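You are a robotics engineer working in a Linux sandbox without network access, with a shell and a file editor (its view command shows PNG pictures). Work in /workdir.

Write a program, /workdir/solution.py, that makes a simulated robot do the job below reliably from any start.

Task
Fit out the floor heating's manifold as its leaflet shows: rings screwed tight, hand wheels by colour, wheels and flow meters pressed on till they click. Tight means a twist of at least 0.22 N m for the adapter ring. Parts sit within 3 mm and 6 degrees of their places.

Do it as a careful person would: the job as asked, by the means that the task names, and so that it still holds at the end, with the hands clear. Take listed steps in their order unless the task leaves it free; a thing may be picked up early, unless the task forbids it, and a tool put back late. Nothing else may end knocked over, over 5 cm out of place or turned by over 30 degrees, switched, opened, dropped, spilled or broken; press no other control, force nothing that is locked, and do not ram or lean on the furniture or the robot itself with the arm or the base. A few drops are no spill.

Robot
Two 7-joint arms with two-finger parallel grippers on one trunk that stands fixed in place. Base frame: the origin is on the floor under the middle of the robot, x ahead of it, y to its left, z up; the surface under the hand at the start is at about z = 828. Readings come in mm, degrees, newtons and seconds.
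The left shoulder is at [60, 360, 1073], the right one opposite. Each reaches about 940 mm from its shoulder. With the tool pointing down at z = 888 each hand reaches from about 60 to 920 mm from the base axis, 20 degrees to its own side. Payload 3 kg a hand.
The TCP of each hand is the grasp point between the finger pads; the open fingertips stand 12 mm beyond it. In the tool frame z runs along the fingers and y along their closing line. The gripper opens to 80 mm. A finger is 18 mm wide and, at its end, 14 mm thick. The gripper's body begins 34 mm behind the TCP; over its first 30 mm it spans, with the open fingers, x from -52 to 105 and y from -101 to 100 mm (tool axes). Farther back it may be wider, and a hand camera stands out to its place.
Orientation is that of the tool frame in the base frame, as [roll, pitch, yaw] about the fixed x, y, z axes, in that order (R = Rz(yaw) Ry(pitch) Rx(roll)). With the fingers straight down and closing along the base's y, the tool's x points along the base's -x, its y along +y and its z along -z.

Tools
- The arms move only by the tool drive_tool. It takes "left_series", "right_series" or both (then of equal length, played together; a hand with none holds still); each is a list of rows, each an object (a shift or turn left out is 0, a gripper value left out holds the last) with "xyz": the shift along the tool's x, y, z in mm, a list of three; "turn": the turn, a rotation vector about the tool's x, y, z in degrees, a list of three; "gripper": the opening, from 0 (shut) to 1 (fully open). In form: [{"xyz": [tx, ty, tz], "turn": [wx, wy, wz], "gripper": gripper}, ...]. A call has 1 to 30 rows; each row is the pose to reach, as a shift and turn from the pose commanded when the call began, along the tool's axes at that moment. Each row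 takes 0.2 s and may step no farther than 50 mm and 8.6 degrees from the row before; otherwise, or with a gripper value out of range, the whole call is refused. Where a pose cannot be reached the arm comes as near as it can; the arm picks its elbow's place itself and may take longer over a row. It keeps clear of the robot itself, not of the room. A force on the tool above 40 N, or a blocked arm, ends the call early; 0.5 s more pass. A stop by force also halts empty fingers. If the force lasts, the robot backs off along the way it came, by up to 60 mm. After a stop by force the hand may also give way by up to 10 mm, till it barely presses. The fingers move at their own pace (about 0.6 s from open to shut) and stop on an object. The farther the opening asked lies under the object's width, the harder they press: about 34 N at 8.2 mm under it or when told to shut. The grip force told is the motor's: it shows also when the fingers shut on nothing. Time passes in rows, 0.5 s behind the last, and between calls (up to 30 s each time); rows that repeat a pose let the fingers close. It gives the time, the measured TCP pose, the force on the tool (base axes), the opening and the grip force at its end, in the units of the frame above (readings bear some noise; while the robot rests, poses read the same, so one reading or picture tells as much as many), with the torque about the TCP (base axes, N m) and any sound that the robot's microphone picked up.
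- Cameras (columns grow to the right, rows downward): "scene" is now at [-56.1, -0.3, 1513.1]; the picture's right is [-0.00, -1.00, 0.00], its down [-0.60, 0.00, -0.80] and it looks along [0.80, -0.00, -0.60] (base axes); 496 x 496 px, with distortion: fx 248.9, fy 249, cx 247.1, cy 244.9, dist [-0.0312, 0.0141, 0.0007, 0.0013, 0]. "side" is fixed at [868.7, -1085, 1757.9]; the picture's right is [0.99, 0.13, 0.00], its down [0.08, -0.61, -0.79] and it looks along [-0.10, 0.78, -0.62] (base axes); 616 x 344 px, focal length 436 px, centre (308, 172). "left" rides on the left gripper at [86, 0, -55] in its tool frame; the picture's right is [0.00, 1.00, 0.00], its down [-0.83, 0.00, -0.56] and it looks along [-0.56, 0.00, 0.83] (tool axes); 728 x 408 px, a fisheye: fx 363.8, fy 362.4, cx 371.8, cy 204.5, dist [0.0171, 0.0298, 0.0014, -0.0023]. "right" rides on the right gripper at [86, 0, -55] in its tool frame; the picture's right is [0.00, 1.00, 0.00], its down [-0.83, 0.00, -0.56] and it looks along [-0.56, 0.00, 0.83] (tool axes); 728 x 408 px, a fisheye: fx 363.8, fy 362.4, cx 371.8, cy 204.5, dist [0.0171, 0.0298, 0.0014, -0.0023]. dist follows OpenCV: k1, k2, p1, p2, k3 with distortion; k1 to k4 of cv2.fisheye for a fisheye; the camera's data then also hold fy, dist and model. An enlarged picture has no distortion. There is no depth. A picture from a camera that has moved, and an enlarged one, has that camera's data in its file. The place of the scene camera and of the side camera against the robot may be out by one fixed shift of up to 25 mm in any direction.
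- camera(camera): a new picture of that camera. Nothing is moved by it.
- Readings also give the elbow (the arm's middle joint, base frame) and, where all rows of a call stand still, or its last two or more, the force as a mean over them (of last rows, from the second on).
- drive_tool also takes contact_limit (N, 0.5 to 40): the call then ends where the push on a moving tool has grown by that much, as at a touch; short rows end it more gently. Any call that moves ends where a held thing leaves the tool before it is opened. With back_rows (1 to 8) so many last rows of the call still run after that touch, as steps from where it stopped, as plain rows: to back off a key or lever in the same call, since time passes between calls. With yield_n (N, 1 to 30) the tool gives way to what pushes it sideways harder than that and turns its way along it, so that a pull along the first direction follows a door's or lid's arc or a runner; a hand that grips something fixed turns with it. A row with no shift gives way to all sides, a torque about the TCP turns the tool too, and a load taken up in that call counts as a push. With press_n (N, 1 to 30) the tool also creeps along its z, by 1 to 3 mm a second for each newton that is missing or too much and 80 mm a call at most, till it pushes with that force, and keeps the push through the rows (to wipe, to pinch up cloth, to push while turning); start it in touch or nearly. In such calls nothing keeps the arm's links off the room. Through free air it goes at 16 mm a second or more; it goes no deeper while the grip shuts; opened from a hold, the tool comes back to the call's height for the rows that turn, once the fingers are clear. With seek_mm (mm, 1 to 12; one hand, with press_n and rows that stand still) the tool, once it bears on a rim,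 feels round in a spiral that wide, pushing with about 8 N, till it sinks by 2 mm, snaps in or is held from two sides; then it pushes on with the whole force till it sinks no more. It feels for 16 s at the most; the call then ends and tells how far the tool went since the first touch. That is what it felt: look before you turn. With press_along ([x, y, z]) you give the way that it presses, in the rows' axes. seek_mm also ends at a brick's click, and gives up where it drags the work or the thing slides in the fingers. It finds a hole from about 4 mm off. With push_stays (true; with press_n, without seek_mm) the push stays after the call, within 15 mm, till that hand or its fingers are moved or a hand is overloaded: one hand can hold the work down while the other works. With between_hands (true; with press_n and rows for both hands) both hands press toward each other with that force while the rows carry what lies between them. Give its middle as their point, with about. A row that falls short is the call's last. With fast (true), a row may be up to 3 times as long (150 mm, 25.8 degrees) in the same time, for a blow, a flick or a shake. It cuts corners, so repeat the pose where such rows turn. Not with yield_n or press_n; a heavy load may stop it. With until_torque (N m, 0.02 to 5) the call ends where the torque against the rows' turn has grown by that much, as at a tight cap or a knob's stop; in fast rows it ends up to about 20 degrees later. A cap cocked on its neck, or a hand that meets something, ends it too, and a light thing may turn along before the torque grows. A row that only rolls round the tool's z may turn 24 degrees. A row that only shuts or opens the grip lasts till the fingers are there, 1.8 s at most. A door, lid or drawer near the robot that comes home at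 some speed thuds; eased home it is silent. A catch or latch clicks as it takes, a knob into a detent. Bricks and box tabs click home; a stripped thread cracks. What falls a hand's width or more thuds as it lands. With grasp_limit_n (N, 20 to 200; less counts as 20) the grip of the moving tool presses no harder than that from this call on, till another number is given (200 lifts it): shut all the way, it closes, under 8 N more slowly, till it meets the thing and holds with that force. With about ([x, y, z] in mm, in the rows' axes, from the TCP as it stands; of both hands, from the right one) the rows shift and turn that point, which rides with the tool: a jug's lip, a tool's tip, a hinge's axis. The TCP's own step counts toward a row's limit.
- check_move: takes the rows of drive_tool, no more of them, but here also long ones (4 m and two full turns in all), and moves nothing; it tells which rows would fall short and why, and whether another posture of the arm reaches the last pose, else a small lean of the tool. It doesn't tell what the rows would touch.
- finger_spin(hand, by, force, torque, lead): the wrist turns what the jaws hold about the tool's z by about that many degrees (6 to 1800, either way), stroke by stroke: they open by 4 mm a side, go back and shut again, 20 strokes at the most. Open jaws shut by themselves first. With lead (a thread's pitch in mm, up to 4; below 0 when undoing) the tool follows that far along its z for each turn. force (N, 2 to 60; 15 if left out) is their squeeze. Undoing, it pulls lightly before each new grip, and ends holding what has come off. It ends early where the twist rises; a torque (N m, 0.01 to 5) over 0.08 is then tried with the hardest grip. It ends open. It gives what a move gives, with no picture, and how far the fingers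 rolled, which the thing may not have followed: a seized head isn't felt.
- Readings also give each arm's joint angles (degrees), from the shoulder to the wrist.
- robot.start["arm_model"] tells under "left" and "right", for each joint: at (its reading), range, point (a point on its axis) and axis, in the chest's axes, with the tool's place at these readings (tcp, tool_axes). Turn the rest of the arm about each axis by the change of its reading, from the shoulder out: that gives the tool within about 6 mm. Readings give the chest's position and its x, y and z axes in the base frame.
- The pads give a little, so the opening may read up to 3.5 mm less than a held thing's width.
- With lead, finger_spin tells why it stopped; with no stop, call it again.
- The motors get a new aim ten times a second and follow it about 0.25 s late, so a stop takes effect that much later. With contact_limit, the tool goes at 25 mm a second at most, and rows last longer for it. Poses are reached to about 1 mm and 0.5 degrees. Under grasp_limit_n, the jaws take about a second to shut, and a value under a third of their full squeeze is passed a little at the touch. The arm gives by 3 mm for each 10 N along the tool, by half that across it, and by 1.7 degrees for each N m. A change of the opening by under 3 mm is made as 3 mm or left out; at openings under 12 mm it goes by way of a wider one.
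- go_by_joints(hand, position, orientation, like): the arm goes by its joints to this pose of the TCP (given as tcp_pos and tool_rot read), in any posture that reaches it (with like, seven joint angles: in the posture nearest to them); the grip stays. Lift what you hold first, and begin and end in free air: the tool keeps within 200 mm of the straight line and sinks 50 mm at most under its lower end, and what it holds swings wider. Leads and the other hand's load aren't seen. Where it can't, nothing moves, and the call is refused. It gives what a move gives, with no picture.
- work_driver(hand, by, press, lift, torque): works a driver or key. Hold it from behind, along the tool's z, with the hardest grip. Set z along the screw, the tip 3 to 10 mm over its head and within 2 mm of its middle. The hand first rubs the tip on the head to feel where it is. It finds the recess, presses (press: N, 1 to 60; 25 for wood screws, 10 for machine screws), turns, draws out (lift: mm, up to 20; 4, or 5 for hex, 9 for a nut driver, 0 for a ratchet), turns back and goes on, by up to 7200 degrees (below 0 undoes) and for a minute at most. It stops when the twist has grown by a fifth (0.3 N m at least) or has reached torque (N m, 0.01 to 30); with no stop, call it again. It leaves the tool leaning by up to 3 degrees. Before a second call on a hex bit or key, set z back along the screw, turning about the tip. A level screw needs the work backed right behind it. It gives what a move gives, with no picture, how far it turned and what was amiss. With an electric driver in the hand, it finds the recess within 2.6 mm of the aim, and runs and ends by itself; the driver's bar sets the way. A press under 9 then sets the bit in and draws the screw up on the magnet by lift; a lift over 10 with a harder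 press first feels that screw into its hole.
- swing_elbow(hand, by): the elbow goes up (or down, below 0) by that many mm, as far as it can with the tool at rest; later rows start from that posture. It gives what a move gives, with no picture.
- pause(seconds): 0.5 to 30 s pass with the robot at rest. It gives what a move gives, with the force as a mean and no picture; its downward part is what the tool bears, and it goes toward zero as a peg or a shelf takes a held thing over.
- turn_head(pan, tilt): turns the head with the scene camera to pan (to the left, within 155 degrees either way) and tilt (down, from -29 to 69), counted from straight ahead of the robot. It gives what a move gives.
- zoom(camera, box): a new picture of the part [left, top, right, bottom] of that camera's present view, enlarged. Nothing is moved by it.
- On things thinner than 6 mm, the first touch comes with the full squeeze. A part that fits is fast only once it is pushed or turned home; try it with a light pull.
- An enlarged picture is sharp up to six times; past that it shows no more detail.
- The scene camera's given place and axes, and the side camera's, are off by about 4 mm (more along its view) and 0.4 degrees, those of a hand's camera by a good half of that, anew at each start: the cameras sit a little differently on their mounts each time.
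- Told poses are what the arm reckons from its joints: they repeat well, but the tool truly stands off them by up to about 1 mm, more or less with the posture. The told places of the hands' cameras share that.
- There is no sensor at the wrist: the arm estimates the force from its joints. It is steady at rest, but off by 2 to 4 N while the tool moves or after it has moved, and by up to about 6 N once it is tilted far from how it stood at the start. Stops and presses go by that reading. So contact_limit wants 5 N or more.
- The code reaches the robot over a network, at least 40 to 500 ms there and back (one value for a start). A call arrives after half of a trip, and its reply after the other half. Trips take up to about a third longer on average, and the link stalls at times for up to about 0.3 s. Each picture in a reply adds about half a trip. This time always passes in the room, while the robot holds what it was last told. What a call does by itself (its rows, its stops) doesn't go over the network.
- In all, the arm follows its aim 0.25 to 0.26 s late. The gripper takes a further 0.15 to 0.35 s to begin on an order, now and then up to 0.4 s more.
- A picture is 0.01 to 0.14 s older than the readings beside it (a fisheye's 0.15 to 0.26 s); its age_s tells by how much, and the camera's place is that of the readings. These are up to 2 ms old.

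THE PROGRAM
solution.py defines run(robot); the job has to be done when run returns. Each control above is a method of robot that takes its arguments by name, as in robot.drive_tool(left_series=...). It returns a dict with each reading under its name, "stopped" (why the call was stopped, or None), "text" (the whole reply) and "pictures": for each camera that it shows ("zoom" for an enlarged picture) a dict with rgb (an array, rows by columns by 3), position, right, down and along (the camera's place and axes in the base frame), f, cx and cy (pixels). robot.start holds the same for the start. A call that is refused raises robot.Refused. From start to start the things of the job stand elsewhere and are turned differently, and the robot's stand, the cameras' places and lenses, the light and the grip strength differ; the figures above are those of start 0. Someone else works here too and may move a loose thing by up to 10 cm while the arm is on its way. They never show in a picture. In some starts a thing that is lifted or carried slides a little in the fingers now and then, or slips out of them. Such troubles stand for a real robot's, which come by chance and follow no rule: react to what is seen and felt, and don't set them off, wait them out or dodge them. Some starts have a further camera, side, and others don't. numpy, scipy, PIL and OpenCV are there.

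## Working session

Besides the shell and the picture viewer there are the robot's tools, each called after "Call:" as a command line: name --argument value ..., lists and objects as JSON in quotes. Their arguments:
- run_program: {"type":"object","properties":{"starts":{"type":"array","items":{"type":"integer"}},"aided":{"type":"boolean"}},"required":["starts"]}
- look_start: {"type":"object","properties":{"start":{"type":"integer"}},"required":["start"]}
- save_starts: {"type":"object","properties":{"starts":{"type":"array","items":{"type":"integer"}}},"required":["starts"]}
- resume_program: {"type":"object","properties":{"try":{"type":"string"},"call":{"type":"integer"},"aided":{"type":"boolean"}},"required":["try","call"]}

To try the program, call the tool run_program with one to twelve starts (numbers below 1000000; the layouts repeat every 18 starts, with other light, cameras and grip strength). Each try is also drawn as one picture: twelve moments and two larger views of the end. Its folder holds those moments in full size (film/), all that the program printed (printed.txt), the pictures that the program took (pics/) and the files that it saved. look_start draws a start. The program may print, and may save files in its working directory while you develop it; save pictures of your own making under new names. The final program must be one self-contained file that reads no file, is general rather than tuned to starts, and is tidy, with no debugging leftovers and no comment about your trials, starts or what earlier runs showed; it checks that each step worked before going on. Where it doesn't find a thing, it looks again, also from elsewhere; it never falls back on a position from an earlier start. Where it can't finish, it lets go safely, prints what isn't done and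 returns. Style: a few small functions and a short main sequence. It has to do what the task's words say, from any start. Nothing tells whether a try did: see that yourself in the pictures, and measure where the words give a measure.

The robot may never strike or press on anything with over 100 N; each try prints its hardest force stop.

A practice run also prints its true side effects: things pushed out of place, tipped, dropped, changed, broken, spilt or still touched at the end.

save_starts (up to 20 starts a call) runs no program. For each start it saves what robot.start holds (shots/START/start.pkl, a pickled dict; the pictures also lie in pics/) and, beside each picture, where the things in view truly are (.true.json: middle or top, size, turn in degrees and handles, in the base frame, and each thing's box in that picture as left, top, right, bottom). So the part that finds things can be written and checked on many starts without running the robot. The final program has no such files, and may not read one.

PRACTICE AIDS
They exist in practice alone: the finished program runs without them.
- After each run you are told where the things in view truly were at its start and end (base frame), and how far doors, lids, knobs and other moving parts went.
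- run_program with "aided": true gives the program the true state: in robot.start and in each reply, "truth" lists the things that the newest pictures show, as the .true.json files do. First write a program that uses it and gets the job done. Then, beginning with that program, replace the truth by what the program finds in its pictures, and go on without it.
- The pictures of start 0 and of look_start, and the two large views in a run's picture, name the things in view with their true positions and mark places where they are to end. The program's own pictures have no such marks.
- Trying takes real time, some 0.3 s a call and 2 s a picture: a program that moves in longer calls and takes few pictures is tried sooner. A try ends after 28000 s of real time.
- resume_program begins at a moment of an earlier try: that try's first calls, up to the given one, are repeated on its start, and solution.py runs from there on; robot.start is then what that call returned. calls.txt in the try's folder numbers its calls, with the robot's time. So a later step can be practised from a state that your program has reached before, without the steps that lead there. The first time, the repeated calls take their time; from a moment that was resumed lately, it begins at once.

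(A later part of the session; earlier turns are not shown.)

```bash
cd /workdir && cat src/1_base.py src/2_vision.py
```

```text
"""Fit out a floor heating manifold: valve inserts, adapter rings, hand wheels, flow meters.

Lengths are in mm, angles in degrees, places in the robot's base frame.
"""
import itertools
from contextlib import suppress
from dataclasses import dataclass, replace
from functools import lru_cache

import cv2
import numpy as np
from scipy.spatial.transform import Rotation

X, Y, UP = np.eye(3)
FLAT = np.array([1.0, 1.0, 0.0])
COUNTER = 828.0
LEAD = 1.5  # of the rings' thread


class Trouble(Exception):
    """A step did not work out."""


class Lost(Trouble):
    """A part has left the fingers."""


def unit(v):
    return v / (np.linalg.norm(v, axis=-1, keepdims=True) + 1e-12)


def grid(*spans):
    return np.array(list(itertools.product(*(np.linspace(*span) for span in spans))))


def turn(axis, degrees):
    x, y, z = axis
    cross = np.array([[0, -z, y], [z, 0, -x], [-y, x, 0]])
    angle = np.radians(degrees)
    return np.eye(3) + np.sin(angle) * cross + (1 - np.cos(angle)) * cross @ cross


def rotation(vector):
    return Rotation.from_rotvec(vector, degrees=True).as_matrix()


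def rotation_vector(matrix):
    return Rotation.from_matrix(matrix).as_rotvec(degrees=True)


def swing(a, b):
    """The rotation vector of the shortest turn from direction a to direction b."""
    axis = np.cross(a, b)
    sine = np.linalg.norm(axis)
    return (axis / sine if sine > 1e-9 else X) * np.degrees(np.arctan2(sine, a @ b))


def bearing(v):
    return np.degrees(np.arctan2(v[1], v[0]))


def tilt_of(direction):
    return np.degrees(np.arccos(np.clip(direction[2], -1, 1)))


def tool_axes(heading, lean=0.0):
    """Fingers down, tips leaning along the heading; the camera is on the side it comes from."""
    return turn(UP, heading) @ np.diag([-1.0, 1.0, -1.0]) @ turn(Y, -lean)


@dataclass(eq=False)
class Pose:
    """A place and axes: of a hand's TCP, or of a thing's middle on the counter (x away, y left)."""
    origin: np.ndarray
    axes: np.ndarray
    score: float = 0.0

    def place(self, *local):
        return self.origin + self.axes @ np.array(local, float)

    def local(self, point):
        return (point - self.origin) @ self.axes

    def moved(self, matrix, shift):
        return replace(self, origin=matrix @ self.origin + shift, axes=matrix @ self.axes)

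    def shifted(self, shift):
        return replace(self, origin=self.origin + shift)

    @property
    def lean(self):
        return tilt_of(-self.axes[:, 2])

    @property
    def heading(self):
        return bearing(-self.axes[:, 0])

    def resembles(self, other):
        return (np.linalg.norm(self.origin - other.origin) < 12
                and np.linalg.norm(rotation_vector(self.axes.T @ other.axes)) < 18)


# ------------------------------------------------------------------------------- the things

@dataclass(frozen=True)
class Shape:
    """A round thing.

    Bands are (from, to, radius, radius, colour), lines drawn on it (height, radius), and the
    bore is (height, radius, colour). Seals are the heights of black O-rings that tell its ends
    apart. Tilts are those at which it can rest. Grips are the heights down to which the
    fingertips may reach. It slides in by `depth`, and then rests `proud` above its seat.
    """
    name: str
    colour: str
    bands: tuple
    lines: tuple = ()
    bore: tuple = (0, 0, None)
    seals: tuple = ()
    tilts: tuple = (0,)
    grips: tuple = ()
    depth: float = 0.0
    proud: float = 0.0
    clicks: bool = False
    doubt: float = 1.15  # a lower likeness than this is taken for something else

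    @property
    def height(self):
        return self.bands[-1][1]

    @property
    def radius(self):
        return max(max(band[2:4]) for band in self.bands)

    def colours(self, tilt):
        """The bands' colours. One that mirrors looks like the floor as long as it stands."""
        mirrored = self.colour if tilt > 20 else None
        return np.array([mirrored if band[4] == "mirror" else band[4] for band in self.bands], object)

    def heart(self, tilt):
        """The height of the middle of its main colour."""
        return np.mean([band[:2] for band, colour in zip(self.bands, self.colours(tilt))
                        if colour == self.colour])

    def sag(self, tilt):
        """How far it reaches below its foot at a tilt."""
        sine, cosine = np.sin(np.radians(tilt)), np.cos(np.radians(tilt))
        return max(b[2 + end] * sine - b[end] * cosine for b in self.bands for end in (0, 1))

    def radius_at(self, h):
        heights = [v for band in self.bands for v in (band[0], band[1] - 1e-6)]
        return np.interp(h, heights, [r for band in self.bands for r in band[2:4]], -1, -1)


INSERT = Shape("valve insert", "steel",
               ((0, 1.6, 6.6, 7.8, "mirror"), (1.6, 20, 7.8, 7.8, "mirror"),
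                (20, 23, 11.8, 11.8, "steel"), (23, 36, 7.7, 7.7, "steel"), (36, 41, 1.5, 1.5, "steel")),
               lines=((5.2, 7.9), (7, 7.9), (12.2, 7.9), (14, 7.9)), seals=(6.1, 13.1),
               tilts=(0, 78.7), grips=(26,), depth=20, doubt=0.85)
RING = Shape("adapter ring", "black", ((0, 16, 17.6, 17.6, "black"),), bore=(16, 8.5, None),
             tilts=(0, 90), grips=(3, 10), depth=10, proud=4)
METER = Shape("flow meter", "red",
              ((0, 15, 6.3, 6.3, "brass"), (15, 29, 12.1, 12.1, "red"), (29, 62.5, 7.9, 7.9, None)),
              lines=((5.9, 6.4), (7.1, 6.4), (36, 7.9), (42, 7.9), (48, 7.9), (54, 7.9)),
              tilts=(0, 97.4), grips=(32, 16), depth=14, clicks=True, proud=1.5, doubt=0.87)
WHEELS = {colour: Shape(colour + " hand wheel", colour,
                        ((0, 35, 21.6, 20.2, colour), (35, 40, 20.2, 18.2, colour)),
                        tilts=(0, 92.3), grips=(17,), depth=8, clicks=True, proud=1.2)
          for colour in ("red", "yellow", "green", "blue")}
SPIGOT = Shape("spigot", None, ((0, 16, 12.5, 12.5, "brass"),), bore=(16, 8.25, "bore"))
SOCKET = Shape("socket", None, ((0, 16, 12.3, 12.3, "brass"),), ((16, 8.4),), (13.8, 6.95, "bore"))


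@dataclass(eq=False)
class Part:
    """A round thing at a place: the middle of its lower end and the direction to its upper."""
    shape: Shape
    foot: np.ndarray
    axis: np.ndarray
    score: float = 0.0

    def at(self, height):
        return self.foot + height * self.axis

    @property
    def middle(self):
        return self.at(self.shape.height / 2)

    @property
    def tilt(self):
        return tilt_of(self.axis)

    def moved(self, matrix, shift):
        return replace(self, foot=matrix @ self.foot + shift, axis=matrix @ self.axis)

    def seen_from(self, pose):
        return self.moved(pose.axes.T, -pose.origin @ pose.axes)

    def carried_by(self, pose):
        return self.moved(pose.axes, pose.origin)


@dataclass(eq=False)
class Tray(Pose):
    name: str = ""
    HALF, FLOOR, RIM = np.array([99.0, 130.0]), 4.0, 12.5
    CUPS = {"green tray": [(48.3, y, 11.5, 18) for y in (96, 32, -32, -96)],
            "white tray": [(x, y, 10.3, 16) for x, y in
                           ((49.5, -45), (-20.4, -45), (19.6, -98), (-55.3, -98))]}
    REPEATS = ()

    def holds(self, point):
        return bool(np.all(abs(self.local(point)[:2]) < self.HALF))

    def cups(self):
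        return [Part(Shape("cup", None, ((0, top, r, r, None),)), self.place(x, y, 0), UP)
                for x, y, r, top in self.CUPS[self.name]]

    def corners(self, inset=0.0):
        x, y = self.HALF - inset
        return [self.place(a * x, b * y, self.RIM) for a, b in ((1, 1), (1, -1), (-1, -1), (-1, 1))]

    def marks(self, eye):
        corners, edges, spots = self.corners(), [], []
        for a, b in zip(corners, np.roll(corners, -1, 0)):
            out = np.cross(UP, unit(b - a))
            line = np.linspace(a, b, 40)[3:-3]
            if (eye - a) @ out > 0.35 * (eye - a) @ UP:
                line = line - 3.5 * out - (self.RIM - 2) * UP
            edges += [[*point, *unit(b - a)] for point in line]
            spots += [[*point + off * out, weight / 28] for point in line[2::5] for off, weight in
                      ((-45, 0.3), (-12, 0.3), (-2.5, 0.4), (2.5, -0.6), (9, -0.4))]
        return Marks(np.array(edges), {self.name: np.array(spots)})


@dataclass(eq=False)
class Manifold(Pose):
    """Stations count from left to right; `fitted` lists (shape, station) of what is on it."""
    fitted: tuple = ()
    name = "manifold"
    ACROSS = (93.0, 31.0, -31.0, -93.0)
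    BACK, FRONT = 42.0, -36.2
    REPEATS = (-62.0, 62.0)  # shifted sideways by these, it looks much the same

    def seat(self, shape, station):
        """A part as it sits when it is home."""
        x, z = {SPIGOT: (self.BACK, 64), INSERT: (self.BACK, 60), RING: (self.BACK, 72),
                SOCKET: (self.FRONT, 48), METER: (self.FRONT, 49)}.get(shape, (self.BACK, 79))
        return Part(shape, self.place(x, self.ACROSS[station], z), UP)

    def parts(self):
        own = itertools.product((SPIGOT, SOCKET), range(4))
        return [self.seat(shape, station) for shape, station in (*own, *self.fitted)]

    def marks(self, eye):
        marks = marks_of(self.parts(), eye)
        bars = np.array([[*self.place(x, sign * y, z), weight / 20]
                         for x, z in ((self.FRONT, 46), (self.BACK, 59)) for sign in (-1, 1)
                         for y, weight in ((62, 0.5), (114, 1), (142, -1), (165, -1))])
        marks.spots["brass"] = np.vstack([marks.spots.get("brass", bars[:0]), bars])
        return marks


# ----------------------------------------------------------------------------------- seeing

COLOURS = {  # hue, its tolerance, range of saturation, range of brightness
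    "red": (1, 11, 0.6, 2, 0.07, 2), "yellow": (52, 9, 0.58, 2, 0.25, 2),
    "green": (124, 22, 0.45, 2, 0.12, 2), "blue": (223, 25, 0.5, 2, 0.07, 2),
    "brass": (38, 15, 0.62, 2, 0.1, 2), "bore": (0, 999, -1, 2, -1, 0.1),
    "black": (0, 999, -1, 0.24, -1, 0.26), "steel": (0, 999, -1, 0.32, 0.2, 2),
    "wood": (24, 9, 0.38, 0.76, 0.1, 2), "pad": (0, 999, -1, 2, -1, 0.26),
    "green tray": (140, 30, 0.25, 2, -1, 2), "white tray": (0, 999, -1, 0.28, 0.3, 2)}


def blur(image, sigma):
    return cv2.GaussianBlur(image, (0, 0), sigma) if sigma else image


def above(value, limit, softness):
    return np.clip(0.5 + (value - limit) / softness, 0, 1)


class View:
    """A hand camera's picture; `fix` is a shift of the camera along its own axes."""

    def __init__(self, picture, fix=(0, 0, 0)):
        self.picture = picture
        self.axes = np.array([picture[key] for key in ("right", "down", "along")], float)
        self.eye = picture["position"] + fix @ self.axes
        self.rgb = np.asarray(picture["rgb"], np.float32) / 255
        self.free = np.ones(self.rgb.shape[:2], np.float32)
        self.maps = {("free", 0): self.free}

    def hide(self, corners):
        """Disregard what lies behind a solid with these corners."""
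        cv2.fillConvexPoly(self.free, cv2.convexHull(self.pixels(corners).astype(np.int32)), 0)

    def pixels(self, points):
        picture = self.picture
        x, y, z = np.moveaxis((points - self.eye) @ self.axes.T, -1, 0)
        k, r = picture["dist"], np.sqrt(x * x + y * y) + 1e-9
        t = np.arctan2(r, z)
        s = t * t
        gain = t * (1 + s * (k[0] + s * (k[1] + s * (k[2] + s * k[3])))) / r
        return np.stack([picture["cx"] + picture["f"] * gain * x,
                         picture["cy"] + picture["fy"] * gain * y], -1)

    def shows(self, points, margin=3):
        uv = self.pixels(points)
        return np.all((uv > margin) & (uv < np.array(self.rgb.shape[1::-1]) - margin), -1)

    def map(self, name, sigma=0):
        """How much each pixel has of a colour, or of "edges" or "stripes"."""
        if (name, sigma) not in self.maps:
            self.maps[name, sigma] = (blur(self.map(name), sigma) if sigma else
                                      self.colour(name) if name in COLOURS else getattr(self, name)())
        return self.maps[name, sigma]

    def colour(self, name):
        hue, spread, pale, vivid, dark, bright = COLOURS[name]
        h, s, v = cv2.split(cv2.cvtColor(blur(self.rgb, 1.0), cv2.COLOR_RGB2HSV))
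        s = s * v / (v + 0.02)
        return (above(spread, abs((h - hue + 180) % 360 - 180), 6) * above(s, pale, 0.14)
                * above(vivid, s, 0.14) * above(v, dark, 0.08) * above(bright, v, 0.08) * self.free)

    def stripes(self):
        """Where there is a thin dark line on a lighter ground."""
        grey = blur(self.rgb.mean(2), 0.7)
        ground = cv2.morphologyEx(grey, cv2.MORPH_CLOSE, np.ones((7, 7)))
        return above((ground - grey) / (ground + 0.05), 0.22, 0.25) * self.free

    def edges(self):
        """The strength of edges, as vectors at twice the angle across them."""
        smooth = blur(self.rgb, 0.9)
        gx, gy = (cv2.Sobel(smooth, -1, *order, scale=0.125) for order in ((1, 0), (0, 1)))
        xx, yy, xy = (gx * gx).sum(2), (gy * gy).sum(2), (gx * gy).sum(2)
        faint = 0.002 + 0.03 * blur(smooth.mean(2), 4)
        energy = np.sqrt((xx + yy + faint ** 2) * (blur(xx + yy, 2.5) + faint ** 2))
        return np.dstack([xx - yy, 2 * xy]) * (self.free / energy)[..., None]

    def sample(self, name, points, sigma=0):
        """The map's values at a grid (rows, columns, 3) of points."""
        uv = self.pixels(points).astype(np.float32)
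        return cv2.remap(self.map(name, sigma), uv, None, cv2.INTER_LINEAR)


@dataclass
class Marks:
    """What a thing should look like.

    Edges are rows of point and tangent; spots are, for each colour, rows of point and weight.
    """
    edges: np.ndarray
    spots: dict


def cross_axes(axis, towards):
    side = np.cross(axis, towards)
    side = unit(side if side @ side > 1e-6 else np.cross(axis, X + 0.1 * Y))
    return side, np.cross(side, axis)


def cast(part, starts, directions, steps, shrink=0.0):
    """At which height rays first enter a part, whether they do, and where."""
    points = starts[:, None] + steps[:, None] * directions[:, None] - part.foot
    h = points @ part.axis
    r = np.sqrt(np.maximum((points * points).sum(2) - h * h, 0))
    within = r < part.shape.radius_at(h) - shrink
    first = np.arange(len(h)), within.argmax(1)
    return h[first], within.any(1), points[first] + part.foot


def unhidden(points, eye, parts, reach=60):
    """Which points no part hides from the eye."""
    rays, free = unit(eye - points), np.ones(len(points), bool)
    for part in parts:
        near = free & (np.linalg.norm(np.cross(rays, part.middle - points), axis=1)
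                       < np.hypot(part.shape.height / 2, part.shape.radius))
        free[near] = ~cast(part, points[near], rays[near], np.arange(0.8, reach, 1.5), 0.15)[1]
    return free


def outline(part, eye):
    """Points and tangents of those edges of a part that can be seen from the eye."""
    shape, points, tangents = part.shape, [], []
    side, front = cross_axes(part.axis, eye - part.middle)
    circles = {(band[end], band[2 + end]) for band in shape.bands for end in (0, 1)}
    for h, r in [shape.bore[:2], *circles, *shape.lines]:
        angles = np.linspace(0, 2 * np.pi, int(2.6 * r), endpoint=False)[:, None]
        points += [part.at(h) + r * (np.cos(angles) * front + np.sin(angles) * side)]
        tangents += [np.cos(angles) * side - np.sin(angles) * front]
    for (low, high, r0, r1, _), sign in itertools.product(shape.bands, (-1, 1)):
        cosine = min(r0 / max((eye - part.middle) @ front, 1e-6), 1)
        out = cosine * front + sign * np.sqrt(1 - cosine ** 2) * side
        a, b = part.at(low) + r0 * out, part.at(high) + r1 * out
        count = int(np.linalg.norm(np.cross(unit(a - eye), b - a)) / 2.2)
        points += [a + (np.arange(count)[:, None] + 0.5) / max(count, 1) * (b - a)]
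        tangents += [np.tile(unit(b - a), (count, 1))]
    bore, points, tangents = len(points[0]), np.vstack(points), np.vstack(tangents)
    seen = unhidden(points, eye, [part])
    seen[:bore] = (eye - part.at(shape.height)) @ part.axis > 0
    return np.column_stack([points, tangents])[seen]


def seal_spots(part, eye):
    """Points on the O-rings of a part (weight > 0) and beside them (< 0)."""
    front = cross_axes(part.axis, eye - part.middle)[1]
    return np.array([[*part.at(h + off) + part.shape.radius_at(h) * turn(part.axis, angle) @ front,
                      weight / 14] for h in part.shape.seals for angle in range(-45, 46, 15)
                     for off, weight in ((0, 1), (-3.2, -0.5), (3.2, -0.5))])


def colour_spots(part, eye):
    """Points that should show a colour (weight > 0) or should not show the main one (< 0)."""
    shape, gaze = part.shape, unit(part.middle - eye)
    side, along = cross_axes(gaze, part.axis)
    step, reach = max(shape.radius / 5, 2), np.hypot(shape.height / 2, shape.radius)
    u, v = np.meshgrid(*(np.arange(-(size // step) - 3, size // step + 4) * step
                         for size in (shape.radius, reach)))
    plane = part.middle + u.reshape(-1, 1) * side + v.reshape(-1, 1) * along
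    h, hit, points = cast(part, plane, unit(plane - eye), np.arange(-reach, reach, 1.2))
    colours = shape.colours(part.tilt)[np.searchsorted([band[1] for band in shape.bands[:-1]], h)]
    rays, mouth = plane - eye, part.at(shape.bore[0]) - eye
    off = rays * (mouth @ part.axis / (rays @ part.axis + 1e-9))[:, None] - mouth
    if mouth @ part.axis < 0:
        colours[np.linalg.norm(off, axis=1) < shape.bore[1]] = shape.bore[2]
    points, spots = np.where(hit[:, None], points, plane), {}
    for colour in set(colours[hit]) - {None}:
        own = hit & (colours == colour)
        weights = own / np.sqrt(own.sum() * np.sum(hit & colours.astype(bool)))
        if colour == shape.colour:
            grown = cv2.dilate(own.reshape(u.shape).astype(np.uint8), np.ones((5, 5)))
            halo = (grown.ravel() > 0) & ~hit
            weights = weights - halo / max(halo.sum(), 1)
        spots[colour] = np.column_stack([points, weights])[weights != 0]
    if shape.seals and part.tilt > 20:
        spots["stripes"] = seal_spots(part, eye)
    return spots


def marks_of(parts, eye, screens=()):
    """The marks of some parts, without those that they or the screens hide from each other."""
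    edges, spots = [], {}
    for part in parts:
        others = [other for other in (*parts, *screens) if other is not part]
        rows = outline(part, eye)
        edges.append(rows[unhidden(rows[:, :3], eye, others, 90)])
        for colour, rows in colour_spots(part, eye).items():
            spots.setdefault(colour, []).append(rows[unhidden(rows[:, :3], eye, others, 90)])
    spots = {colour: np.vstack(rows) for colour, rows in spots.items()}
    total = sum(np.maximum(rows[:, 3], 0).sum() for rows in spots.values())
    return Marks(np.vstack(edges), {colour: rows * [1, 1, 1, 1 / max(total, 0.3)]
                                    for colour, rows in spots.items() if len(rows)})


def colour_likeness(view, spots, matrices, shifts, sigma):
    return sum(view.sample(colour, rows[:, :3] @ matrices + shifts[:, None], sigma) @ rows[:, 3]
               for colour, rows in spots.items())


def likeness(view, marks, matrices, shifts, sigma=0, colour_share=1.0):
    """How well the picture agrees with the marks, for each of many small moves of them."""
    shown = view.shows(marks.edges[:, :3])
    if shown.sum() < 12:
        return np.zeros(len(shifts))
    points, tangents = np.hsplit(marks.edges[shown], 2)
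    dx, dy = unit(view.pixels(points + 0.1 * tangents) - view.pixels(points)).T
    wanted = np.column_stack([dy * dy - dx * dx, -2 * dx * dy]) / len(shown)
    matrices = matrices.transpose(0, 2, 1)
    edges = view.sample("edges", points @ matrices + shifts[:, None], sigma)
    colours = colour_likeness(view, marks.spots, matrices, shifts, sigma)
    return np.einsum("ijk,jk->i", edges, wanted) + colour_share * colours


def fit(view, marks, pivot, slides, turns=(), finest=0.15, stiffness=0.0):
    """Search, coarse to fine, the move of the marks that suits the picture best.

    Slides are vectors as long as the search is wide; turns likewise are rotation vectors about
    the pivot. Returns the move as matrix and shift, and its score.
    """
    slides, turns = np.reshape(slides, (-1, 3)), np.reshape(turns, (-1, 3))
    count, widest = len(slides) + len(turns), np.linalg.norm(slides, axis=1).max()
    half = 3 if count < 4 else 2
    offsets = grid(*[(-1, 1, 2 * half + 1)] * count)
    scale = view.picture["f"] / np.linalg.norm(pivot - view.eye)
    best, span = np.zeros(count), 1.0
    while True:
        tries, step = best + span * offsets, span * widest / half
        matrices = rotation(tries[:, len(slides):] @ turns)
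        shifts = pivot - matrices @ pivot + tries[:, :len(slides)] @ slides
        sigma = min((0, 1, 2, 4, 8), key=lambda s: abs(s - 0.4 * step * scale))
        scores = likeness(view, marks, matrices, shifts, sigma, min(step / 1.5, 1))
        k = np.argmax(scores - stiffness * (tries ** 2).sum(1))
        if step < finest:
            return matrices[k], shifts[k], likeness(view, marks, matrices[[k]], shifts[[k]])[0]
        best, span = tries[k], span * (0.4 if half == 3 else 0.5)


def fit_part(view, part, slides, turns=(), screens=(), plain=False, **options):
    marks = Marks(outline(part, view.eye), {}) if plain else marks_of([part], view.eye, screens)
    matrix, shift, score = fit(view, marks, part.middle, slides, turns, **options)
    return replace(part.moved(matrix, shift), score=score)


def scan(view, marks, pivot, reach, step, yaws=(0,), most=1):
    """The level moves, within reach, at which the colours of the marks suit best."""
    gx, gy = np.meshgrid(*(np.arange(-size, size + 1, step) for size in reach))
    offsets = gx.reshape(-1, 1) * X + gy.reshape(-1, 1) * Y
    every = {colour: 1 + len(rows) // 140 for colour, rows in marks.spots.items()}
    spots = {colour: rows[::every[colour]] * [1, 1, 1, every[colour]]
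             for colour, rows in marks.spots.items()}
    sigma = 2 if step * view.picture["f"] > 4 * np.linalg.norm(pivot - view.eye) else 1
    matrices = [turn(UP, yaw) for yaw in yaws]
    scores = np.array([colour_likeness(view, spots, m.T, offsets + pivot - m @ pivot, sigma)
                       for m in matrices])
    best = scores.max(0).reshape(gx.shape).astype(np.float32)
    peaks = np.flatnonzero((best == cv2.dilate(best, np.ones((7, 7)))) & (best > 0.15))
    moves = []
    for k in peaks[np.argsort(-best.ravel()[peaks])][:most]:
        matrix = matrices[scores[:, k].argmax()]
        moves.append((matrix, offsets[k] + pivot - matrix @ pivot))
    return moves
```

```bash
cd /workdir && cat src/3_find.py src/4_arm.py
```

```text
def refit_stand(view, stand, span=6.0):
    marks = stand.marks(view.eye)
    matrix, shift, score = fit(view, marks, stand.origin, [span * X, span * Y], [span * UP / 2.4])
    return replace(stand.moved(matrix, shift), score=score)


def likeliest(things):
    return max(things, key=lambda thing: thing.score)


def find_stand(view, guess, reach):
    """Look for the manifold or a tray within reach of a guess."""
    moves = scan(view, guess.marks(view.eye), guess.origin, reach, 6, np.arange(-24, 25, 4), 3)
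    best = likeliest([refit_stand(view, guess, 9),
                      *(refit_stand(view, guess.moved(*move), 9) for move in moves)])
    alike = [refit_stand(view, best.shifted(y * best.axes[:, 1]), 9) for y in guess.REPEATS]
    return refit_stand(view, likeliest([best, *alike]), 3)


def resting(shape, view, point, tilt, heading, floor_at):
    """The part at rest whose heart is seen where the point is."""
    axis = turn(UP, heading) @ turn(Y, tilt) @ UP
    heart = point
    for _ in range(2):
        z = floor_at(heart) + shape.sag(tilt) + shape.heart(tilt) * axis[2]
        heart = view.eye + (point - view.eye) * (z - view.eye[2]) / (point - view.eye)[2]
    return Part(shape, heart - shape.heart(tilt) * axis, axis)


def refit_part(view, part, span=4.0, screens=(), finest=0.15):
    turns = [] if abs(part.axis[2]) > 0.9 else [2.5 * span * UP]
    return fit_part(view, part, [span * X, span * Y], turns, screens, finest=finest)


def refit_held(view, part, closing):
    """A part between the jaws, by its edges. It has slid along only if that suits much better."""
    still, *slid = (fit_part(view, replace(part, foot=part.at(h)), [1.5 * part.axis], plain=True)
                    for h in (0, -12, -9, -6, -4, 4, 7))
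    if likeliest(slid).score > still.score + 0.12:
        part = likeliest(slid)
    ray = unit(part.middle - view.eye)
    return fit_part(view, part, [2.5 * ray, 4 * np.cross(closing, ray)], [7 * closing],
                    plain=True, stiffness=0.15)


def recognise(view, shape, point, floor_at, screens, tilts):
    """The way of resting in which a part at this point of the picture suits it best."""
    best = None
    for tilt in tilts:
        guesses = [resting(shape, view, point, tilt, heading, floor_at)
                   for heading in (range(0, 360, 24) if tilt else (0,))]
        rough = [fit_part(view, guess, [9 * X, 9 * Y], screens=screens, finest=1.5)
                 for guess in guesses]
        for guess in sorted(rough, key=lambda part: -part.score)[:3]:
            part = refit_part(view, guess, 6, screens, 1)
            part = resting(shape, view, part.at(shape.heart(tilt)), tilt, bearing(part.axis), floor_at)
            part = refit_part(view, part, 2, screens)
            if best is None or part.score > best.score + 0.15 * (tilt not in shape.tilts):
                best = part
        if best.score > shape.doubt + 0.5:
            break
    return best


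def glimpses(view, shape, centre, reach):
    """Points within reach of a centre at which the colours suggest a part, the likeliest first."""
    guess = Part(shape, centre, UP)
    moves = scan(view, marks_of([guess], view.eye), centre, reach, 4, most=20)
    return [guess.at(shape.heart(0)) + shift for _, shift in moves]


def pad_marks(hand, width):
    """The black pads on the grey fingers, as the hand's camera sees them."""
    edges, spots = [], []
    for sign in (-1, 1):
        def at(outward, along):
            return hand.place(9, sign * (width / 2 + outward), along)

        for a, b in ((at(1, 9.3), at(8, 9.3)), (at(9.05, 8), at(9.05, -5)),
                     (at(14.2, 8), at(14.2, -5)), (at(7.5, -6.5), at(0.3, -13.6))):
            edges += [[*point, *unit(b - a)] for point in np.linspace(a, b, 12)]
        spots += [[*at(outward, along), weight / 12] for along in (-3, 2, 7)
                  for outward, weight in ((2, 1), (7, 1), (11.6, -2))]
    return Marks(np.array(edges), {"pad": np.array(spots)})


def camera_fix(picture, hand, width):
    """How far a hand's camera is off its told place, by its view of the pads; and the likeness."""
    view, fits = View(picture), []
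    ray = unit(hand.origin - view.eye)
    axes = np.array([*cross_axes(ray, hand.axes[:, 2]), ray])
    for start in grid((-3, 3, 2), (-3, 3, 2), (-4, 4, 2)) @ axes:
        _, shift, score = fit(view, pad_marks(hand.shifted(start), width), hand.origin, 4 * axes,
                              finest=0.04)
        fits.append((-view.axes @ (start + shift), score))
    return max(fits, key=lambda found: found[1])


def wood_ends(view, start, direction, length):
    """How far the bare counter is seen to go on from a point."""
    points = start + np.arange(length)[:, None] * direction
    other = (view.sample("wood", points[None])[0] < 0.4) & view.shows(points)
    solid = np.convolve(other, np.ones(10), "valid") > 9.5
    return solid.argmax() if solid.any() else length


def find_leaflet(view, tray):
    """The nearest corner of the foot of the leaflet's easel, which stands left of a tray."""
    rows, side = np.arange(-40, 41, 10), Tray.HALF[1] + 4
    gaps = [side + wood_ends(view, tray.place(x, side, 0), tray.axes[:, 1], 150) for x in rows]
    slope = np.clip(np.median(np.subtract(gaps[4:], gaps[:-4])) / 40, -0.25, 0.25)
    edge = Pose(tray.place(0, np.median(gaps), 0), turn(UP, np.degrees(slope)) @ tray.axes)
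    line = np.array([edge.place(x, 8, 0) for x in range(-165, 165)])
    hidden = 1 - view.sample("free", line[None])[0]
    other = 0.5 - view.sample("wood", line[None])[0] - 0.5 * hidden
    fits = np.convolve(other, np.r_[[-3] * 12, [1] * 192, [-3] * 12], "valid")
    return replace(edge, origin=line[fits.argmax() + 12] - 8 * edge.axes[:, 1])


def collar_colours(view, manifold):
    """The colour that is marked round each spigot."""
    rim = [r * turn(UP, angle) @ X for angle in range(0, 360, 10) for r in (14, 16)]
    spigots = [manifold.seat(SPIGOT, station) for station in range(4)]
    collars = np.array([spigot.at(-5) + rim for spigot in spigots])
    seen = [unhidden(points, view.eye, spigots) for points in collars]
    shares = {colour: (view.sample(colour, collars) * seen).sum(1) for colour in WHEELS}
    return max(itertools.permutations(WHEELS),
               key=lambda order: sum(shares[colour][k] for k, colour in enumerate(order)))


# --------------------------------------------------------------------------------- the arms

class Chain:
    """An arm's joints, to foresee what it reaches and where its wrist will be."""

    def __init__(self, start, side):
        model = start["arm_model"][side]
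        chest = Pose(np.array(start["chest position"]), np.array(start["chest axes"]).T)
        self.rest = np.array(model["at"])
        self.points = np.array([chest.place(*point) for point in model["point"]])
        self.axes = unit(np.array(model["axis"]) @ chest.axes.T)
        self.tool = Pose(chest.place(*model["tcp"]),
                         Rotation.from_matrix(chest.axes @ np.array(model["tool_axes"]).T).as_matrix())
        self.low, self.high = np.array(model["range"]).T + [[6], [-6]]
        self.low[3] = 39  # the elbow is never stretched out
        self.shoulder = self.points[1]

    def posture(self, joints):
        """The tool's pose, and a point and the direction of each joint's axis."""
        matrix, shift, points, axes = np.eye(3), np.zeros(3), [], []
        for point, axis, angle in zip(self.points, self.axes, joints - self.rest):
            points.append(matrix @ point + shift)
            axes.append(matrix @ axis)
            matrix = matrix @ turn(axis, angle)
            shift = points[-1] - matrix @ point
        return self.tool.moved(matrix, shift), np.array(points), np.array(axes)

    def solve(self, goal, joints):
        """Joint angles near the given ones that put the tool at a pose, or None."""
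        def step_for(jacobian, error):
            return jacobian.T @ np.linalg.solve(jacobian @ jacobian.T + 1e-3 * np.eye(6), error)

        for _ in range(25):
            tool, points, axes = self.posture(joints)
            error = np.r_[(goal.origin - tool.origin) / 300,
                          np.radians(rotation_vector(goal.axes @ tool.axes.T))]
            if np.linalg.norm(error) < 3e-3:
                return joints
            error *= min(1, 0.4 / np.linalg.norm(error))
            jacobian = np.vstack([np.cross(axes, tool.origin - points).T / 300, axes.T])
            step = step_for(jacobian, error)
            jacobian[:, np.where(step < 0, joints <= self.low, joints >= self.high)] = 0
            joints = np.clip(joints + np.degrees(step_for(jacobian, error)), self.low, self.high)
        return None

    def track(self, poses, joints):
        """The joint angles at each of a row of poses, or None if one is out of reach."""
        track = []
        for pose in poses:
            joints = self.solve(pose, joints)
            if joints is None:
                return None
            track.append(joints)
        return track

    def leg(self, start, goal, joints, stride=1):
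        """Poses and joint angles from start to goal, rolling whichever way the wrist allows."""
        for long_way in (False, True):
            poses = between(start, goal, 40 * stride, 7.5 * stride, long_way)
            track = self.track(poses, joints)
            if track:
                return poses, track
        return None

    def wrist(self, joints):
        """Balls (x, y, z, radius) that cover the wrist and the forearm."""
        _, points, axes = self.posture(joints)
        back = unit(points[3] - points[4])
        centres = [points[4], points[4] + 70 * axes[5], points[4] + 70 * axes[5] + 90 * back,
                   points[4] + 200 * back]
        return np.column_stack([centres, [66, 66, 60, 72]])


def between(start, goal, step, angle, long_way=False):
    """Poses along the straight way from start to goal; the hand may roll the long way round."""
    tip = swing(UP, start.axes.T @ goal.axes[:, 2])
    roll = rotation_vector(rotation(-tip) @ start.axes.T @ goal.axes)[2]
    roll -= np.copysign(360, roll) * long_way
    shift = goal.origin - start.origin
    count = 1 + int(max(np.linalg.norm(shift) / step, (np.linalg.norm(tip) + abs(roll)) / angle))
    return [Pose(start.origin + t * shift, start.axes @ rotation(t * tip) @ turn(UP, t * roll))
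            for t in np.arange(1, count + 1) / count]


class Arm:
    """One arm with its gripper and camera. What it holds is kept in the tool's frame."""
    OPEN, HOLD = 80.0, 34.0

    def __init__(self, robot, side):
        self.robot, self.side, self.chain = robot, side, Chain(robot.start, side)
        self.fix, self.held, self.grasp, self.clicked = np.zeros(3), None, None, False
        self.attempts_left = 0  # before the held part is better laid down and taken anew
        self.aim, self.misses = None, []  # the pose last chosen, and those that led to trouble
        self.note(robot.start)
        outward = np.sign(self.chain.shoulder[1])
        self.park = Pose(np.array([430, 420 * outward, 1130.0]), tool_axes(0))
        self.park_joints = self.chain.leg(self.chain.tool, self.park, self.chain.rest)[1][-1]

    def note(self, reply):
        def reading(name):
            return np.array(reply[f"{self.side}_{name}"], float)

        axes = Rotation.from_euler("xyz", reading("tool_rot"), degrees=True).as_matrix()
        self.pose, self.joints = Pose(reading("tcp_pos"), axes), reading("joint angles")
        self.force, self.width = reading("force"), float(reading("width"))
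        self.gripping = reading("grip_force") > 8
        self.clicked |= "snap" in reply["text"]
        if self.held and self.width < 5:
            name, self.held = self.held.shape.name, None
            raise Lost(f"the {name} has slipped out of the fingers")
        return reply

    def call(self, control, **arguments):
        try:
            return self.note(control(**arguments))
        except self.robot.Refused as refusal:
            raise Trouble(f"the robot refused a move: {refusal}") from None

    def drive(self, rows, **options):
        return self.call(self.robot.drive_tool, **{self.side + "_series": rows}, **options)

    def rows(self, poses, width=None):
        grip = {} if width is None else {"gripper": min(width / self.OPEN, 1)}
        return [{"xyz": self.pose.local(pose.origin).tolist(), **grip,
                 "turn": rotation_vector(self.pose.axes.T @ pose.axes).tolist()} for pose in poses]

    def follow(self, poses, width=None):
        """Go through the poses in free air, and come to rest at the last."""
        poses = [*poses, poses[-1]]
        for first in range(0, len(poses), 20):
            piece = poses[first:first + 20]
            stopped = self.drive(self.rows(piece, width))["stopped"]
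            if stopped or np.linalg.norm(self.pose.origin - piece[-1].origin) > 10:
                raise Trouble(f"the {self.side} hand did not get there: {stopped}")

    def go(self, goal, width=None):
        self.follow(between(self.pose, goal, 40, 7.5), width)

    def go_exactly(self, goal, width=None):
        for _ in range(3):
            self.go(goal, width)
            if np.linalg.norm(self.pose.origin - goal.origin) < 0.4:
                break

    def bend_elbow(self):
        """A straight elbow might fold the wrong way, so bend it by its joints."""
        if self.joints[3] < self.chain.low[3] - 5:
            goal = self.pose.shifted(40 * unit((self.chain.shoulder - self.pose.origin) * FLAT) + 20 * UP)
            like = self.chain.solve(goal, np.clip(self.joints, self.chain.low, self.chain.high))
            angles = Rotation.from_matrix(goal.axes).as_euler("xyz", degrees=True)
            if like is not None:
                self.call(self.robot.go_by_joints, hand=self.side, position=goal.origin.tolist(),
                          orientation=angles.tolist(), like=like.tolist())

    def feel_to(self, goal, limit=6):
        """Go slowly; tell whether something was touched on the way."""
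        rows = self.rows(between(self.pose, goal, 10, 7.5)[:30])
        return bool(self.drive(rows, contact_limit=limit)["stopped"])

    def come_down(self, goal, height, width=None):
        """Lower the open fingers to a pose, the last stretch of the way by feel."""
        self.go_exactly(goal.shifted(height * UP), width)
        if self.feel_to(goal):
            raise Trouble(f"something is in the way of the {self.side} fingers")
        self.go_exactly(goal)

    def feel_in(self, goal, leeway):
        """Lower the held part till it bears, feeling for the opening if it meets the rim."""
        def short():
            return self.pose.origin[2] - goal.origin[2] > leeway

        touched = self.feel_to(goal.shifted(-7 * UP))
        for seeking in ({}, {"seek_mm": 4}):
            if touched and short():
                self.drive([{"xyz": [0, 0, 0]}] * 5, press_n=10, **seeking,
                           press_along=(-self.pose.axes[2]).tolist())
        if not touched or short():
            raise Trouble(f"the {self.held.shape.name} does not find its seat")

    def press_home(self):
        """Push the held part down, harder and harder, till it clicks; then ease off."""
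        aim = self.pose.origin[2]
        while not self.clicked and self.pose.origin[2] - aim < 32:
            if self.shift(-2.5 * UP)["stopped"]:
                aim = self.pose.origin[2]
                break
            aim -= 2.5
        self.shift((self.pose.origin[2] - aim) * UP)
        if not self.clicked:
            raise Trouble(f"the {self.held.shape.name} does not click")

    def let_go(self, width=None):
        self.shift(0.5 * UP)
        self.release(width or self.grasp.opening)
        self.go(self.pose.shifted(HOVER * UP))

    def get_clear(self):
        """After a mishap: note where it was, and lift the hand from whatever it is at."""
        if self.aim:
            self.misses.append(self.aim)
        self.aim = None
        if self.gripping and not self.held and self.width > 5:
            self.set_jaws(self.width + 10)
        if self.pose.origin[2] < 985:
            self.go(self.pose.shifted(min(HOVER, 990 - self.pose.origin[2]) * UP))

    def shift(self, shift, **options):
        """Move the aim of the hand, which under a load is not where the hand is."""
        return self.drive(self.rows(between(self.pose, self.pose.shifted(shift), 4, 7.5)), **options)

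    def circling(self, degrees, step, sink=0.0):
        """Rows that turn the hand clockwise about the upright through its TCP, and lower it."""
        down, shares = -self.pose.axes[2], np.linspace(0, 1, int(abs(degrees) / step) + 2)[1:]
        return [{"xyz": (t * sink * down).tolist(), "turn": (t * degrees * down).tolist()}
                for t in (*shares, 1)]

    def regrip(self, heading, width, force):
        """Open the jaws, turn the hand to a heading and shut them again."""
        rows = self.circling(self.pose.heading - heading, 23)
        self.drive([{"gripper": width / self.OPEN}, *rows, {**rows[-1], "gripper": 0}],
                   grasp_limit_n=force, fast=True)

    def set_jaws(self, width, force=HOLD):
        self.drive([{"gripper": min(width / self.OPEN, 1)}] * 2, grasp_limit_n=force)

    def release(self, width):
        self.held = None
        self.set_jaws(width)

    def look(self):
        view = View(self.robot.camera(camera=self.side)["pictures"][self.side], self.fix)
        for sign, outline_ in itertools.product((-1, 1), (PAD, FINGER)):
            view.hide(np.array([self.pose.place(x, sign * (self.width / 2 + y), z)
                                for x in (-9.5, 9.5) for y, z in outline_]))
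        return view

    def check_load(self, view):
        """See how the part sits in the fingers."""
        taken = self.grasp.held.carried_by(self.pose)
        self.held = refit_held(view, taken, self.pose.axes[:, 1]).seen_from(self.pose)

    @property
    def load(self):
        return replace(self.grasp, held=self.held)
```

```bash
cd /workdir && cat src/5_plan.py
```

```text
# --------------------------------------------------------------------------------- planning

PAD = ((0, -6), (0, 12), (14.5, 12), (14.5, -6))  # outlines: outward from the jaw, along the tool
FINGER = ((0, -6), (14.5, -2), (27, -22), (27, -36), (8, -36))
TOP, MARGIN = 7, 8  # columns of a block
TOO_DEAR = 50.0
STEEPEST = 60.0  # lean of a hand
HOVER = 65.0  # from this high over its goal the hand comes straight down
BEHIND = {  # room that is left to other things: from how far back, how far to the left, how high
    "manifold": [(100, 200, 50), (185, 200, 260)],
    "green tray": [(154, 55, 260), (139, 300, 25), (224, 300, 260)],
    "white tray": [(117, 190, 35), (147, 190, 60), (199, 190, 260)]}


@lru_cache(maxsize=200)
def hand_balls(width):
    """Balls (x, y, z, radius) in the tool's frame that cover the hand and its camera."""
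    finger = np.vstack([grid((-9.5, 9.5, 5), (0, 14.5, 4), (12, 12, 1)),
                        grid((-9.5, 9.5, 2), (0, 14.5, 2), (-2, 5, 2)),
                        grid((-9.5, 9.5, 2), (21, 21, 1), (-12, -12, 1)),
                        grid((-9.5, 9.5, 2), (27, 27, 1), (-22, -22, 1))]) + width / 2 * Y
    points = np.vstack([finger, finger * [1, -1, 1],
                        grid((-20, 20, 4), (-101, 101, 15), (-34, -34, 1)),
                        grid((-32, 32, 2), (-101, 101, 9), (-100, -60, 2)),
                        grid((-52, -52, 1), (-30, 30, 6), (-83, -47, 2))])
    return np.vstack([np.column_stack([points, np.zeros(len(points))]),
                      [[92, 0, -66, 21], [55, 0, -80, 20], [0, 0, -130, 46], [0, 0, -190, 48]]])


def part_balls(part, count=8):
    heights = np.linspace(0, part.shape.height - 1e-3, count)
    return np.array([[*part.at(h), part.shape.radius_at(h)] for h in heights])


def carried(balls, pose):
    return np.column_stack([balls[:, :3] @ pose.axes.T + pose.origin, balls[:, 3]])


def block(centre, along, half, top, radius=0.0, margin=6.0, slope=0.0):
    """An upright box with rounded corners, of which a margin should stay free."""
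    return [*centre[:2], *unit(along * FLAT + 1e-9 * X)[:2], *half, radius, top, margin, slope]


def box(stand, xs, ys, height, margin=6.0, slope=0.0):
    return block(stand.place(np.mean(xs), np.mean(ys), 0), stand.axes[:, 0],
                 (np.ptp(xs) / 2, np.ptp(ys) / 2), COUNTER + height, 0.0, margin, slope)


def part_blocks(part):
    sine, blocks = np.linalg.norm(part.axis[:2]), []
    for low, high, r0, r1, _ in part.shape.bands:
        radius = max(r0, r1)
        top = max(part.at(low)[2], part.at(high)[2]) + radius * sine
        blocks.append(block(part.at((low + high) / 2), part.axis,
                            ((high - low) / 2 * sine, radius * sine), top, radius * (1 - sine)))
    return blocks


def tray_blocks(tray):
    x, y = tray.HALF
    rims = [box(tray, (s * x, s * (x - 4)), (-y, y), tray.RIM, 3) for s in (-1, 1)]
    rims += [box(tray, (-x, x), (s * y, s * (y - 4)), tray.RIM, 3) for s in (-1, 1)]
    return [box(tray, (-x, x), (-y, y), tray.FLOOR, 2), *rims,
            *(blocks for cup in tray.cups() for blocks in part_blocks(cup))]


def blocks_behind(stand):
    return [box(stand, (near, 500), (-195, left), height, 12)
            for near, left, height in BEHIND[stand.name]]


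def manifold_blocks(manifold):
    bars = [box(manifold, (x - half, x + half), (-end, end), height + half)
            for x, height in ((manifold.FRONT, 31), (manifold.BACK, 43))
            for half, end in ((17, 148), (12, 163))]
    feet = [box(manifold, (-78, 78), (side * 110, side * 140), 7) for side in (-1, 1)]
    return [*bars, *feet, box(manifold, (-53, 59), (-140, 140), 8),
            *(blocks for part in manifold.parts() for blocks in part_blocks(part))]


def leaflet_blocks(corner):
    return [box(corner, (0, 152), (0, 400), 255, 16, 1.7), box(corner, (0, 192), (0, 400), 5),
            box(corner, (152, 192), (50, 400), 120, 16)]


def gaps(balls, blocks):
    """How far each ball is from each block."""
    x, y, dx, dy, long, wide, radius, top, _, slope = blocks.T
    x, y = balls[:, :1] - x, balls[:, 1:2] - y
    along, across = x * dx + y * dy, abs(y * dx - x * dy) - wide
    over = (balls[:, 2:3] - top + slope * np.maximum(long - along, 0)) / np.hypot(1, slope)
    return apart(apart(abs(along) - long, across) - radius, over) - balls[:, 3:]


def apart(a, b):
    return np.where((a > 0) & (b > 0), np.hypot(a, b), np.maximum(a, b))


def crowding(balls, blocks):
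    """The cost of coming as near to the blocks as the balls do."""
    blocks = blocks[blocks[:, TOP] + 2 * blocks[:, MARGIN] > (balls[:, 2] - balls[:, 3]).min()]
    lack = np.maximum(1 - gaps(balls, blocks).min(0) / blocks[:, MARGIN], 0)
    return float(np.sum(6 * lack ** 2 + 4 * lack ** 4 + 30 * np.maximum(lack - 1, 0)))


@dataclass(eq=False)
class Option:
    """A pose of the hand, with the width of what it grips and how much wider the jaws open."""
    pose: Pose
    cost: float = 0.0
    span: float = 0.0
    slack: float = 0.0
    held: Part = None

    @property
    def opening(self):
        return self.span + self.slack


def awkwardness(arm, pose):
    """Upright hands are liked best, with the camera towards the robot."""
    outward = unit((pose.origin - arm.chain.shoulder) * FLAT + 400 * X)
    missed = sum(pose.resembles(miss) for miss in arm.misses)
    return (pose.lean / 30) ** 2 + 0.5 * (1 + pose.axes[:, 0] @ outward) + 8 * missed


def strain(arm, pose, blocks):
    """The cost of the arm's posture at a pose."""
    chain = arm.chain
    if np.linalg.norm(pose.place(0, 0, -207) - chain.shoulder) > 810:
        return np.inf
    leg = chain.leg(arm.park, pose, arm.park_joints, stride=4)
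    track = leg and chain.track([pose, pose.shifted(HOVER * UP)], leg[1][-1])
    if not track:
        return np.inf
    room = np.minimum(track - chain.low, chain.high - track).min(0)
    return 4 * np.sum(np.maximum(1 - room / 16, 0) ** 2) + crowding(chain.wrist(track[0]), blocks)


def catches(option, blocks):
    """Whether the jaws, as they shut on a part, would take something else along."""
    if not option.held:
        return False
    swept = grid((-9, 9, 5), (option.span / 2 + 1.2, option.opening / 2, 4), (7, 12, 2), (0, 0, 1))
    return gaps(carried(np.vstack([swept, swept * [1, -1, 1, 1]]), option.pose), blocks).min() < -0.3


def cheapest(arm, options, blocks, limit=TOO_DEAR):
    """The option that suits the arm and the room best, with its whole cost; or None."""
    rated, best = [replace(option, cost=option.cost + awkwardness(arm, option.pose))
                   for option in options if option.cost < limit and option.pose.lean < STEEPEST], None
    for option in sorted(rated, key=lambda option: option.cost):
        if option.cost < limit:
            option.cost += crowding(carried(hand_balls(option.opening), option.pose), blocks)
        if option.cost < limit:
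            option.cost += strain(arm, option.pose, blocks) + 20 * catches(option, blocks)
        if option.cost < limit:
            best, limit = option, option.cost
    return best


def slanted_grasps(part):
    """Grasps from the part's upper end, after which it can be set down upright."""
    frame, options = rotation(swing(UP, part.axis)), []
    for spin, slant in itertools.product(range(0, 360, 12), (0, 12, 24, 36, 45, 51, -24, -45, -51)):
        axes = frame @ tool_axes(bearing(part.axis) + spin, slant)
        if abs(axes[2, 1]) > 0.25 or axes[2, 2] > -0.6:
            continue
        for tips, bite in itertools.product(part.shape.grips, (9, 6.5) if part.tilt > 30 else (0,)):
            span = 2 * part.shape.radius_at(tips + 4)
            lift = unit(UP - part.axis[2] * part.axis) * (part.tilt > 30)
            origin = (part.at(tips + pad_reach(-part.axis @ axes))
                      + lift * (pad_reach(-lift @ axes) - bite))
            pose = Pose(origin, axes)
            cost = 3 * part.shape.grips.index(tips) + (bite == 6.5)
            options += [Option(pose, cost + dear, span, slack, part.seen_from(pose))
                        for slack, dear in ((16, 0), (8, 2))]
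    return options


def pad_reach(direction):
    """How far the pads extend from the TCP in a direction of the tool's frame."""
    return 9 * abs(direction[0]) + max(12 * direction[2], -6 * direction[2])


def pinches(part):
    """Grasps from above, however skew, of a part that lies: good for moving and turning it."""
    height, options = part.shape.height, []
    rays = np.array([turn(part.axis, angle) @ unit(np.cross(part.axis, UP)) for angle in range(0, 360, 15)])
    skin = np.vstack([ball[:3] + ball[3] * rays for ball in part_balls(part, 40)])
    for yaw, lean, tip in grid((0, 345, 24), (-50, 50, 5), (-14, 14, 3)):
        heading = bearing(part.axis) + yaw
        axes = turn(turn(UP, heading) @ X, tip) @ tool_axes(heading, lean)
        lowest = pad_reach(-axes[2]) + 3 * axes[2, 2]
        for h, bite in grid((8, height - 8, round(height / 11)), (4, 9, 3)):
            pose = Pose(part.at(h) - 3 * axes[:, 2] + (lowest - bite) * UP, axes)
            x, y, _ = pose.local(skin).T
            between_pads, amid_pads = y[abs(x) < 9.5], y[abs(x) < 5]
            if len(amid_pads):
                span = np.ptp(between_pads)
                pose = pose.shifted((between_pads.min() + span / 2) * axes[:, 1])
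                cost = ((9 - bite) ** 2 / 5 + span - np.ptp(amid_pads) + abs(h - height / 2) / 12
                        + 3 * abs(axes[:, 1] @ part.axis))
                options += [Option(pose, cost + dear, round(span), slack, part.seen_from(pose))
                            for slack, dear in ((14, 0), (7, 2))]
    return options


def placements(grasp, target):
    """The poses at which what a grasp holds is at the target."""
    aligned = rotation(swing(grasp.held.axis, target.axis))
    turned = [turn(target.axis, spin) @ aligned for spin in range(0, 360, 10)]
    return [replace(grasp, pose=Pose(target.foot - axes @ grasp.held.foot, axes), cost=0, slack=10)
            for axes in turned]


def ring_grips(arm, ring, blocks):
    """Grips on a ring, each with the cost of turning the hand by 45 degrees either way."""
    point, options = ring.at(RING.proud + 14.5), []
    for heading, lean in itertools.product((-20, 0, 20), range(0, 31, 5)):
        middle, *ends = (Option(Pose(point, tool_axes(heading + turned, lean)), lean / 10, 35, 11)
                         for turned in (0, -45, 45))
        ends = [cheapest(arm, [end], blocks) for end in ends]
        if all(ends):
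            options.append(replace(middle, cost=max(end.cost for end in ends)))
    return options


def hooks(manifold):
    """Poses with the open fingers behind the manifold's front bar."""
    heading = bearing(manifold.axes[:, 0])
    return [Option(Pose(manifold.place(Manifold.FRONT + 38, 0, z), tool_axes(heading, lean)),
                   (z - 40) / 4, Arm.OPEN) for z in (40, 44, 48) for lean in (0, 7, 14)]


def viewpoints(point, distance, heading=0.0):
    """Poses from which the camera has a point in the middle of its free view."""
    options = []
    for turned, lean, farther in itertools.product((0, -20, 20, -45, 45), (0, 12, 24), (0, 40, 90)):
        axes, far = tool_axes(heading + turned, lean), distance + farther
        cost = (turned / 15) ** 2 + (lean / 15) ** 2 + farther / 20
        options.append(Option(Pose(point - axes @ [-0.2 * far, 0, far], axes), cost, Arm.OPEN))
    return options


def detours(arm, goal):
    """Ever more roundabout ways to a pose, as lists of stops."""
    def aloft(pose):
        inward = unit((arm.chain.shoulder - pose.origin) * FLAT)
        return pose.shifted(back * inward - right * Y + max(height - pose.origin[2], 0) * UP)

    for height, back, right in ((0, 0, 0), (1020, 0, 0), (1020, 50, 0), (1000, 0, 70), (1060, 120, 0),
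                                (1060, 50, 120), (1110, 50, 0), (1110, 200, 80)):
        start, end = aloft(arm.pose), aloft(goal)
        yield [start, end, goal]
        yield [start, Pose(end.origin, start.axes), end, goal]
        yield [start, Pose(start.origin, end.axes), end, goal]
    home = arm.park
    yield [start, Pose(home.origin, start.axes), home, Pose(home.origin, end.axes), end, goal]


def way_through(arm, stops):
    poses, track = [arm.pose], [arm.joints]
    for stop in stops:
        if not np.allclose(stop.place(50, 50, 0), poses[-1].place(50, 50, 0), atol=0.2):
            leg = arm.chain.leg(poses[-1], stop, track[-1])
            if leg is None:
                return None
            poses, track = poses + leg[0], track + leg[1]
    return poses, track


def free_way(arm, goal, blocks):
    """Poses that lead to the goal and keep off each block, or no nearer to it than its ends."""
    balls = hand_balls(arm.width)
    if arm.held:
        balls = np.vstack([balls, part_balls(arm.held)])
    best, least = None, 0.7
    for way in filter(None, (way_through(arm, stops) for stops in detours(arm, goal))):
        room = np.array([gaps(np.vstack([carried(balls, pose), arm.chain.wrist(joints)]), blocks).min(0)
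                         for pose, joints in zip(*way)])
        wanted = np.minimum(room[[0, -1]].min(0), 25)
        lack = np.max((wanted - room.min(0)) / np.maximum(wanted, 5))
        if lack < least:
            best, least = way[0], lack
        if lack < 0.1:
            break
    if best is None:
        raise Trouble(f"there is no free way for the {arm.side} hand")
    return best
```

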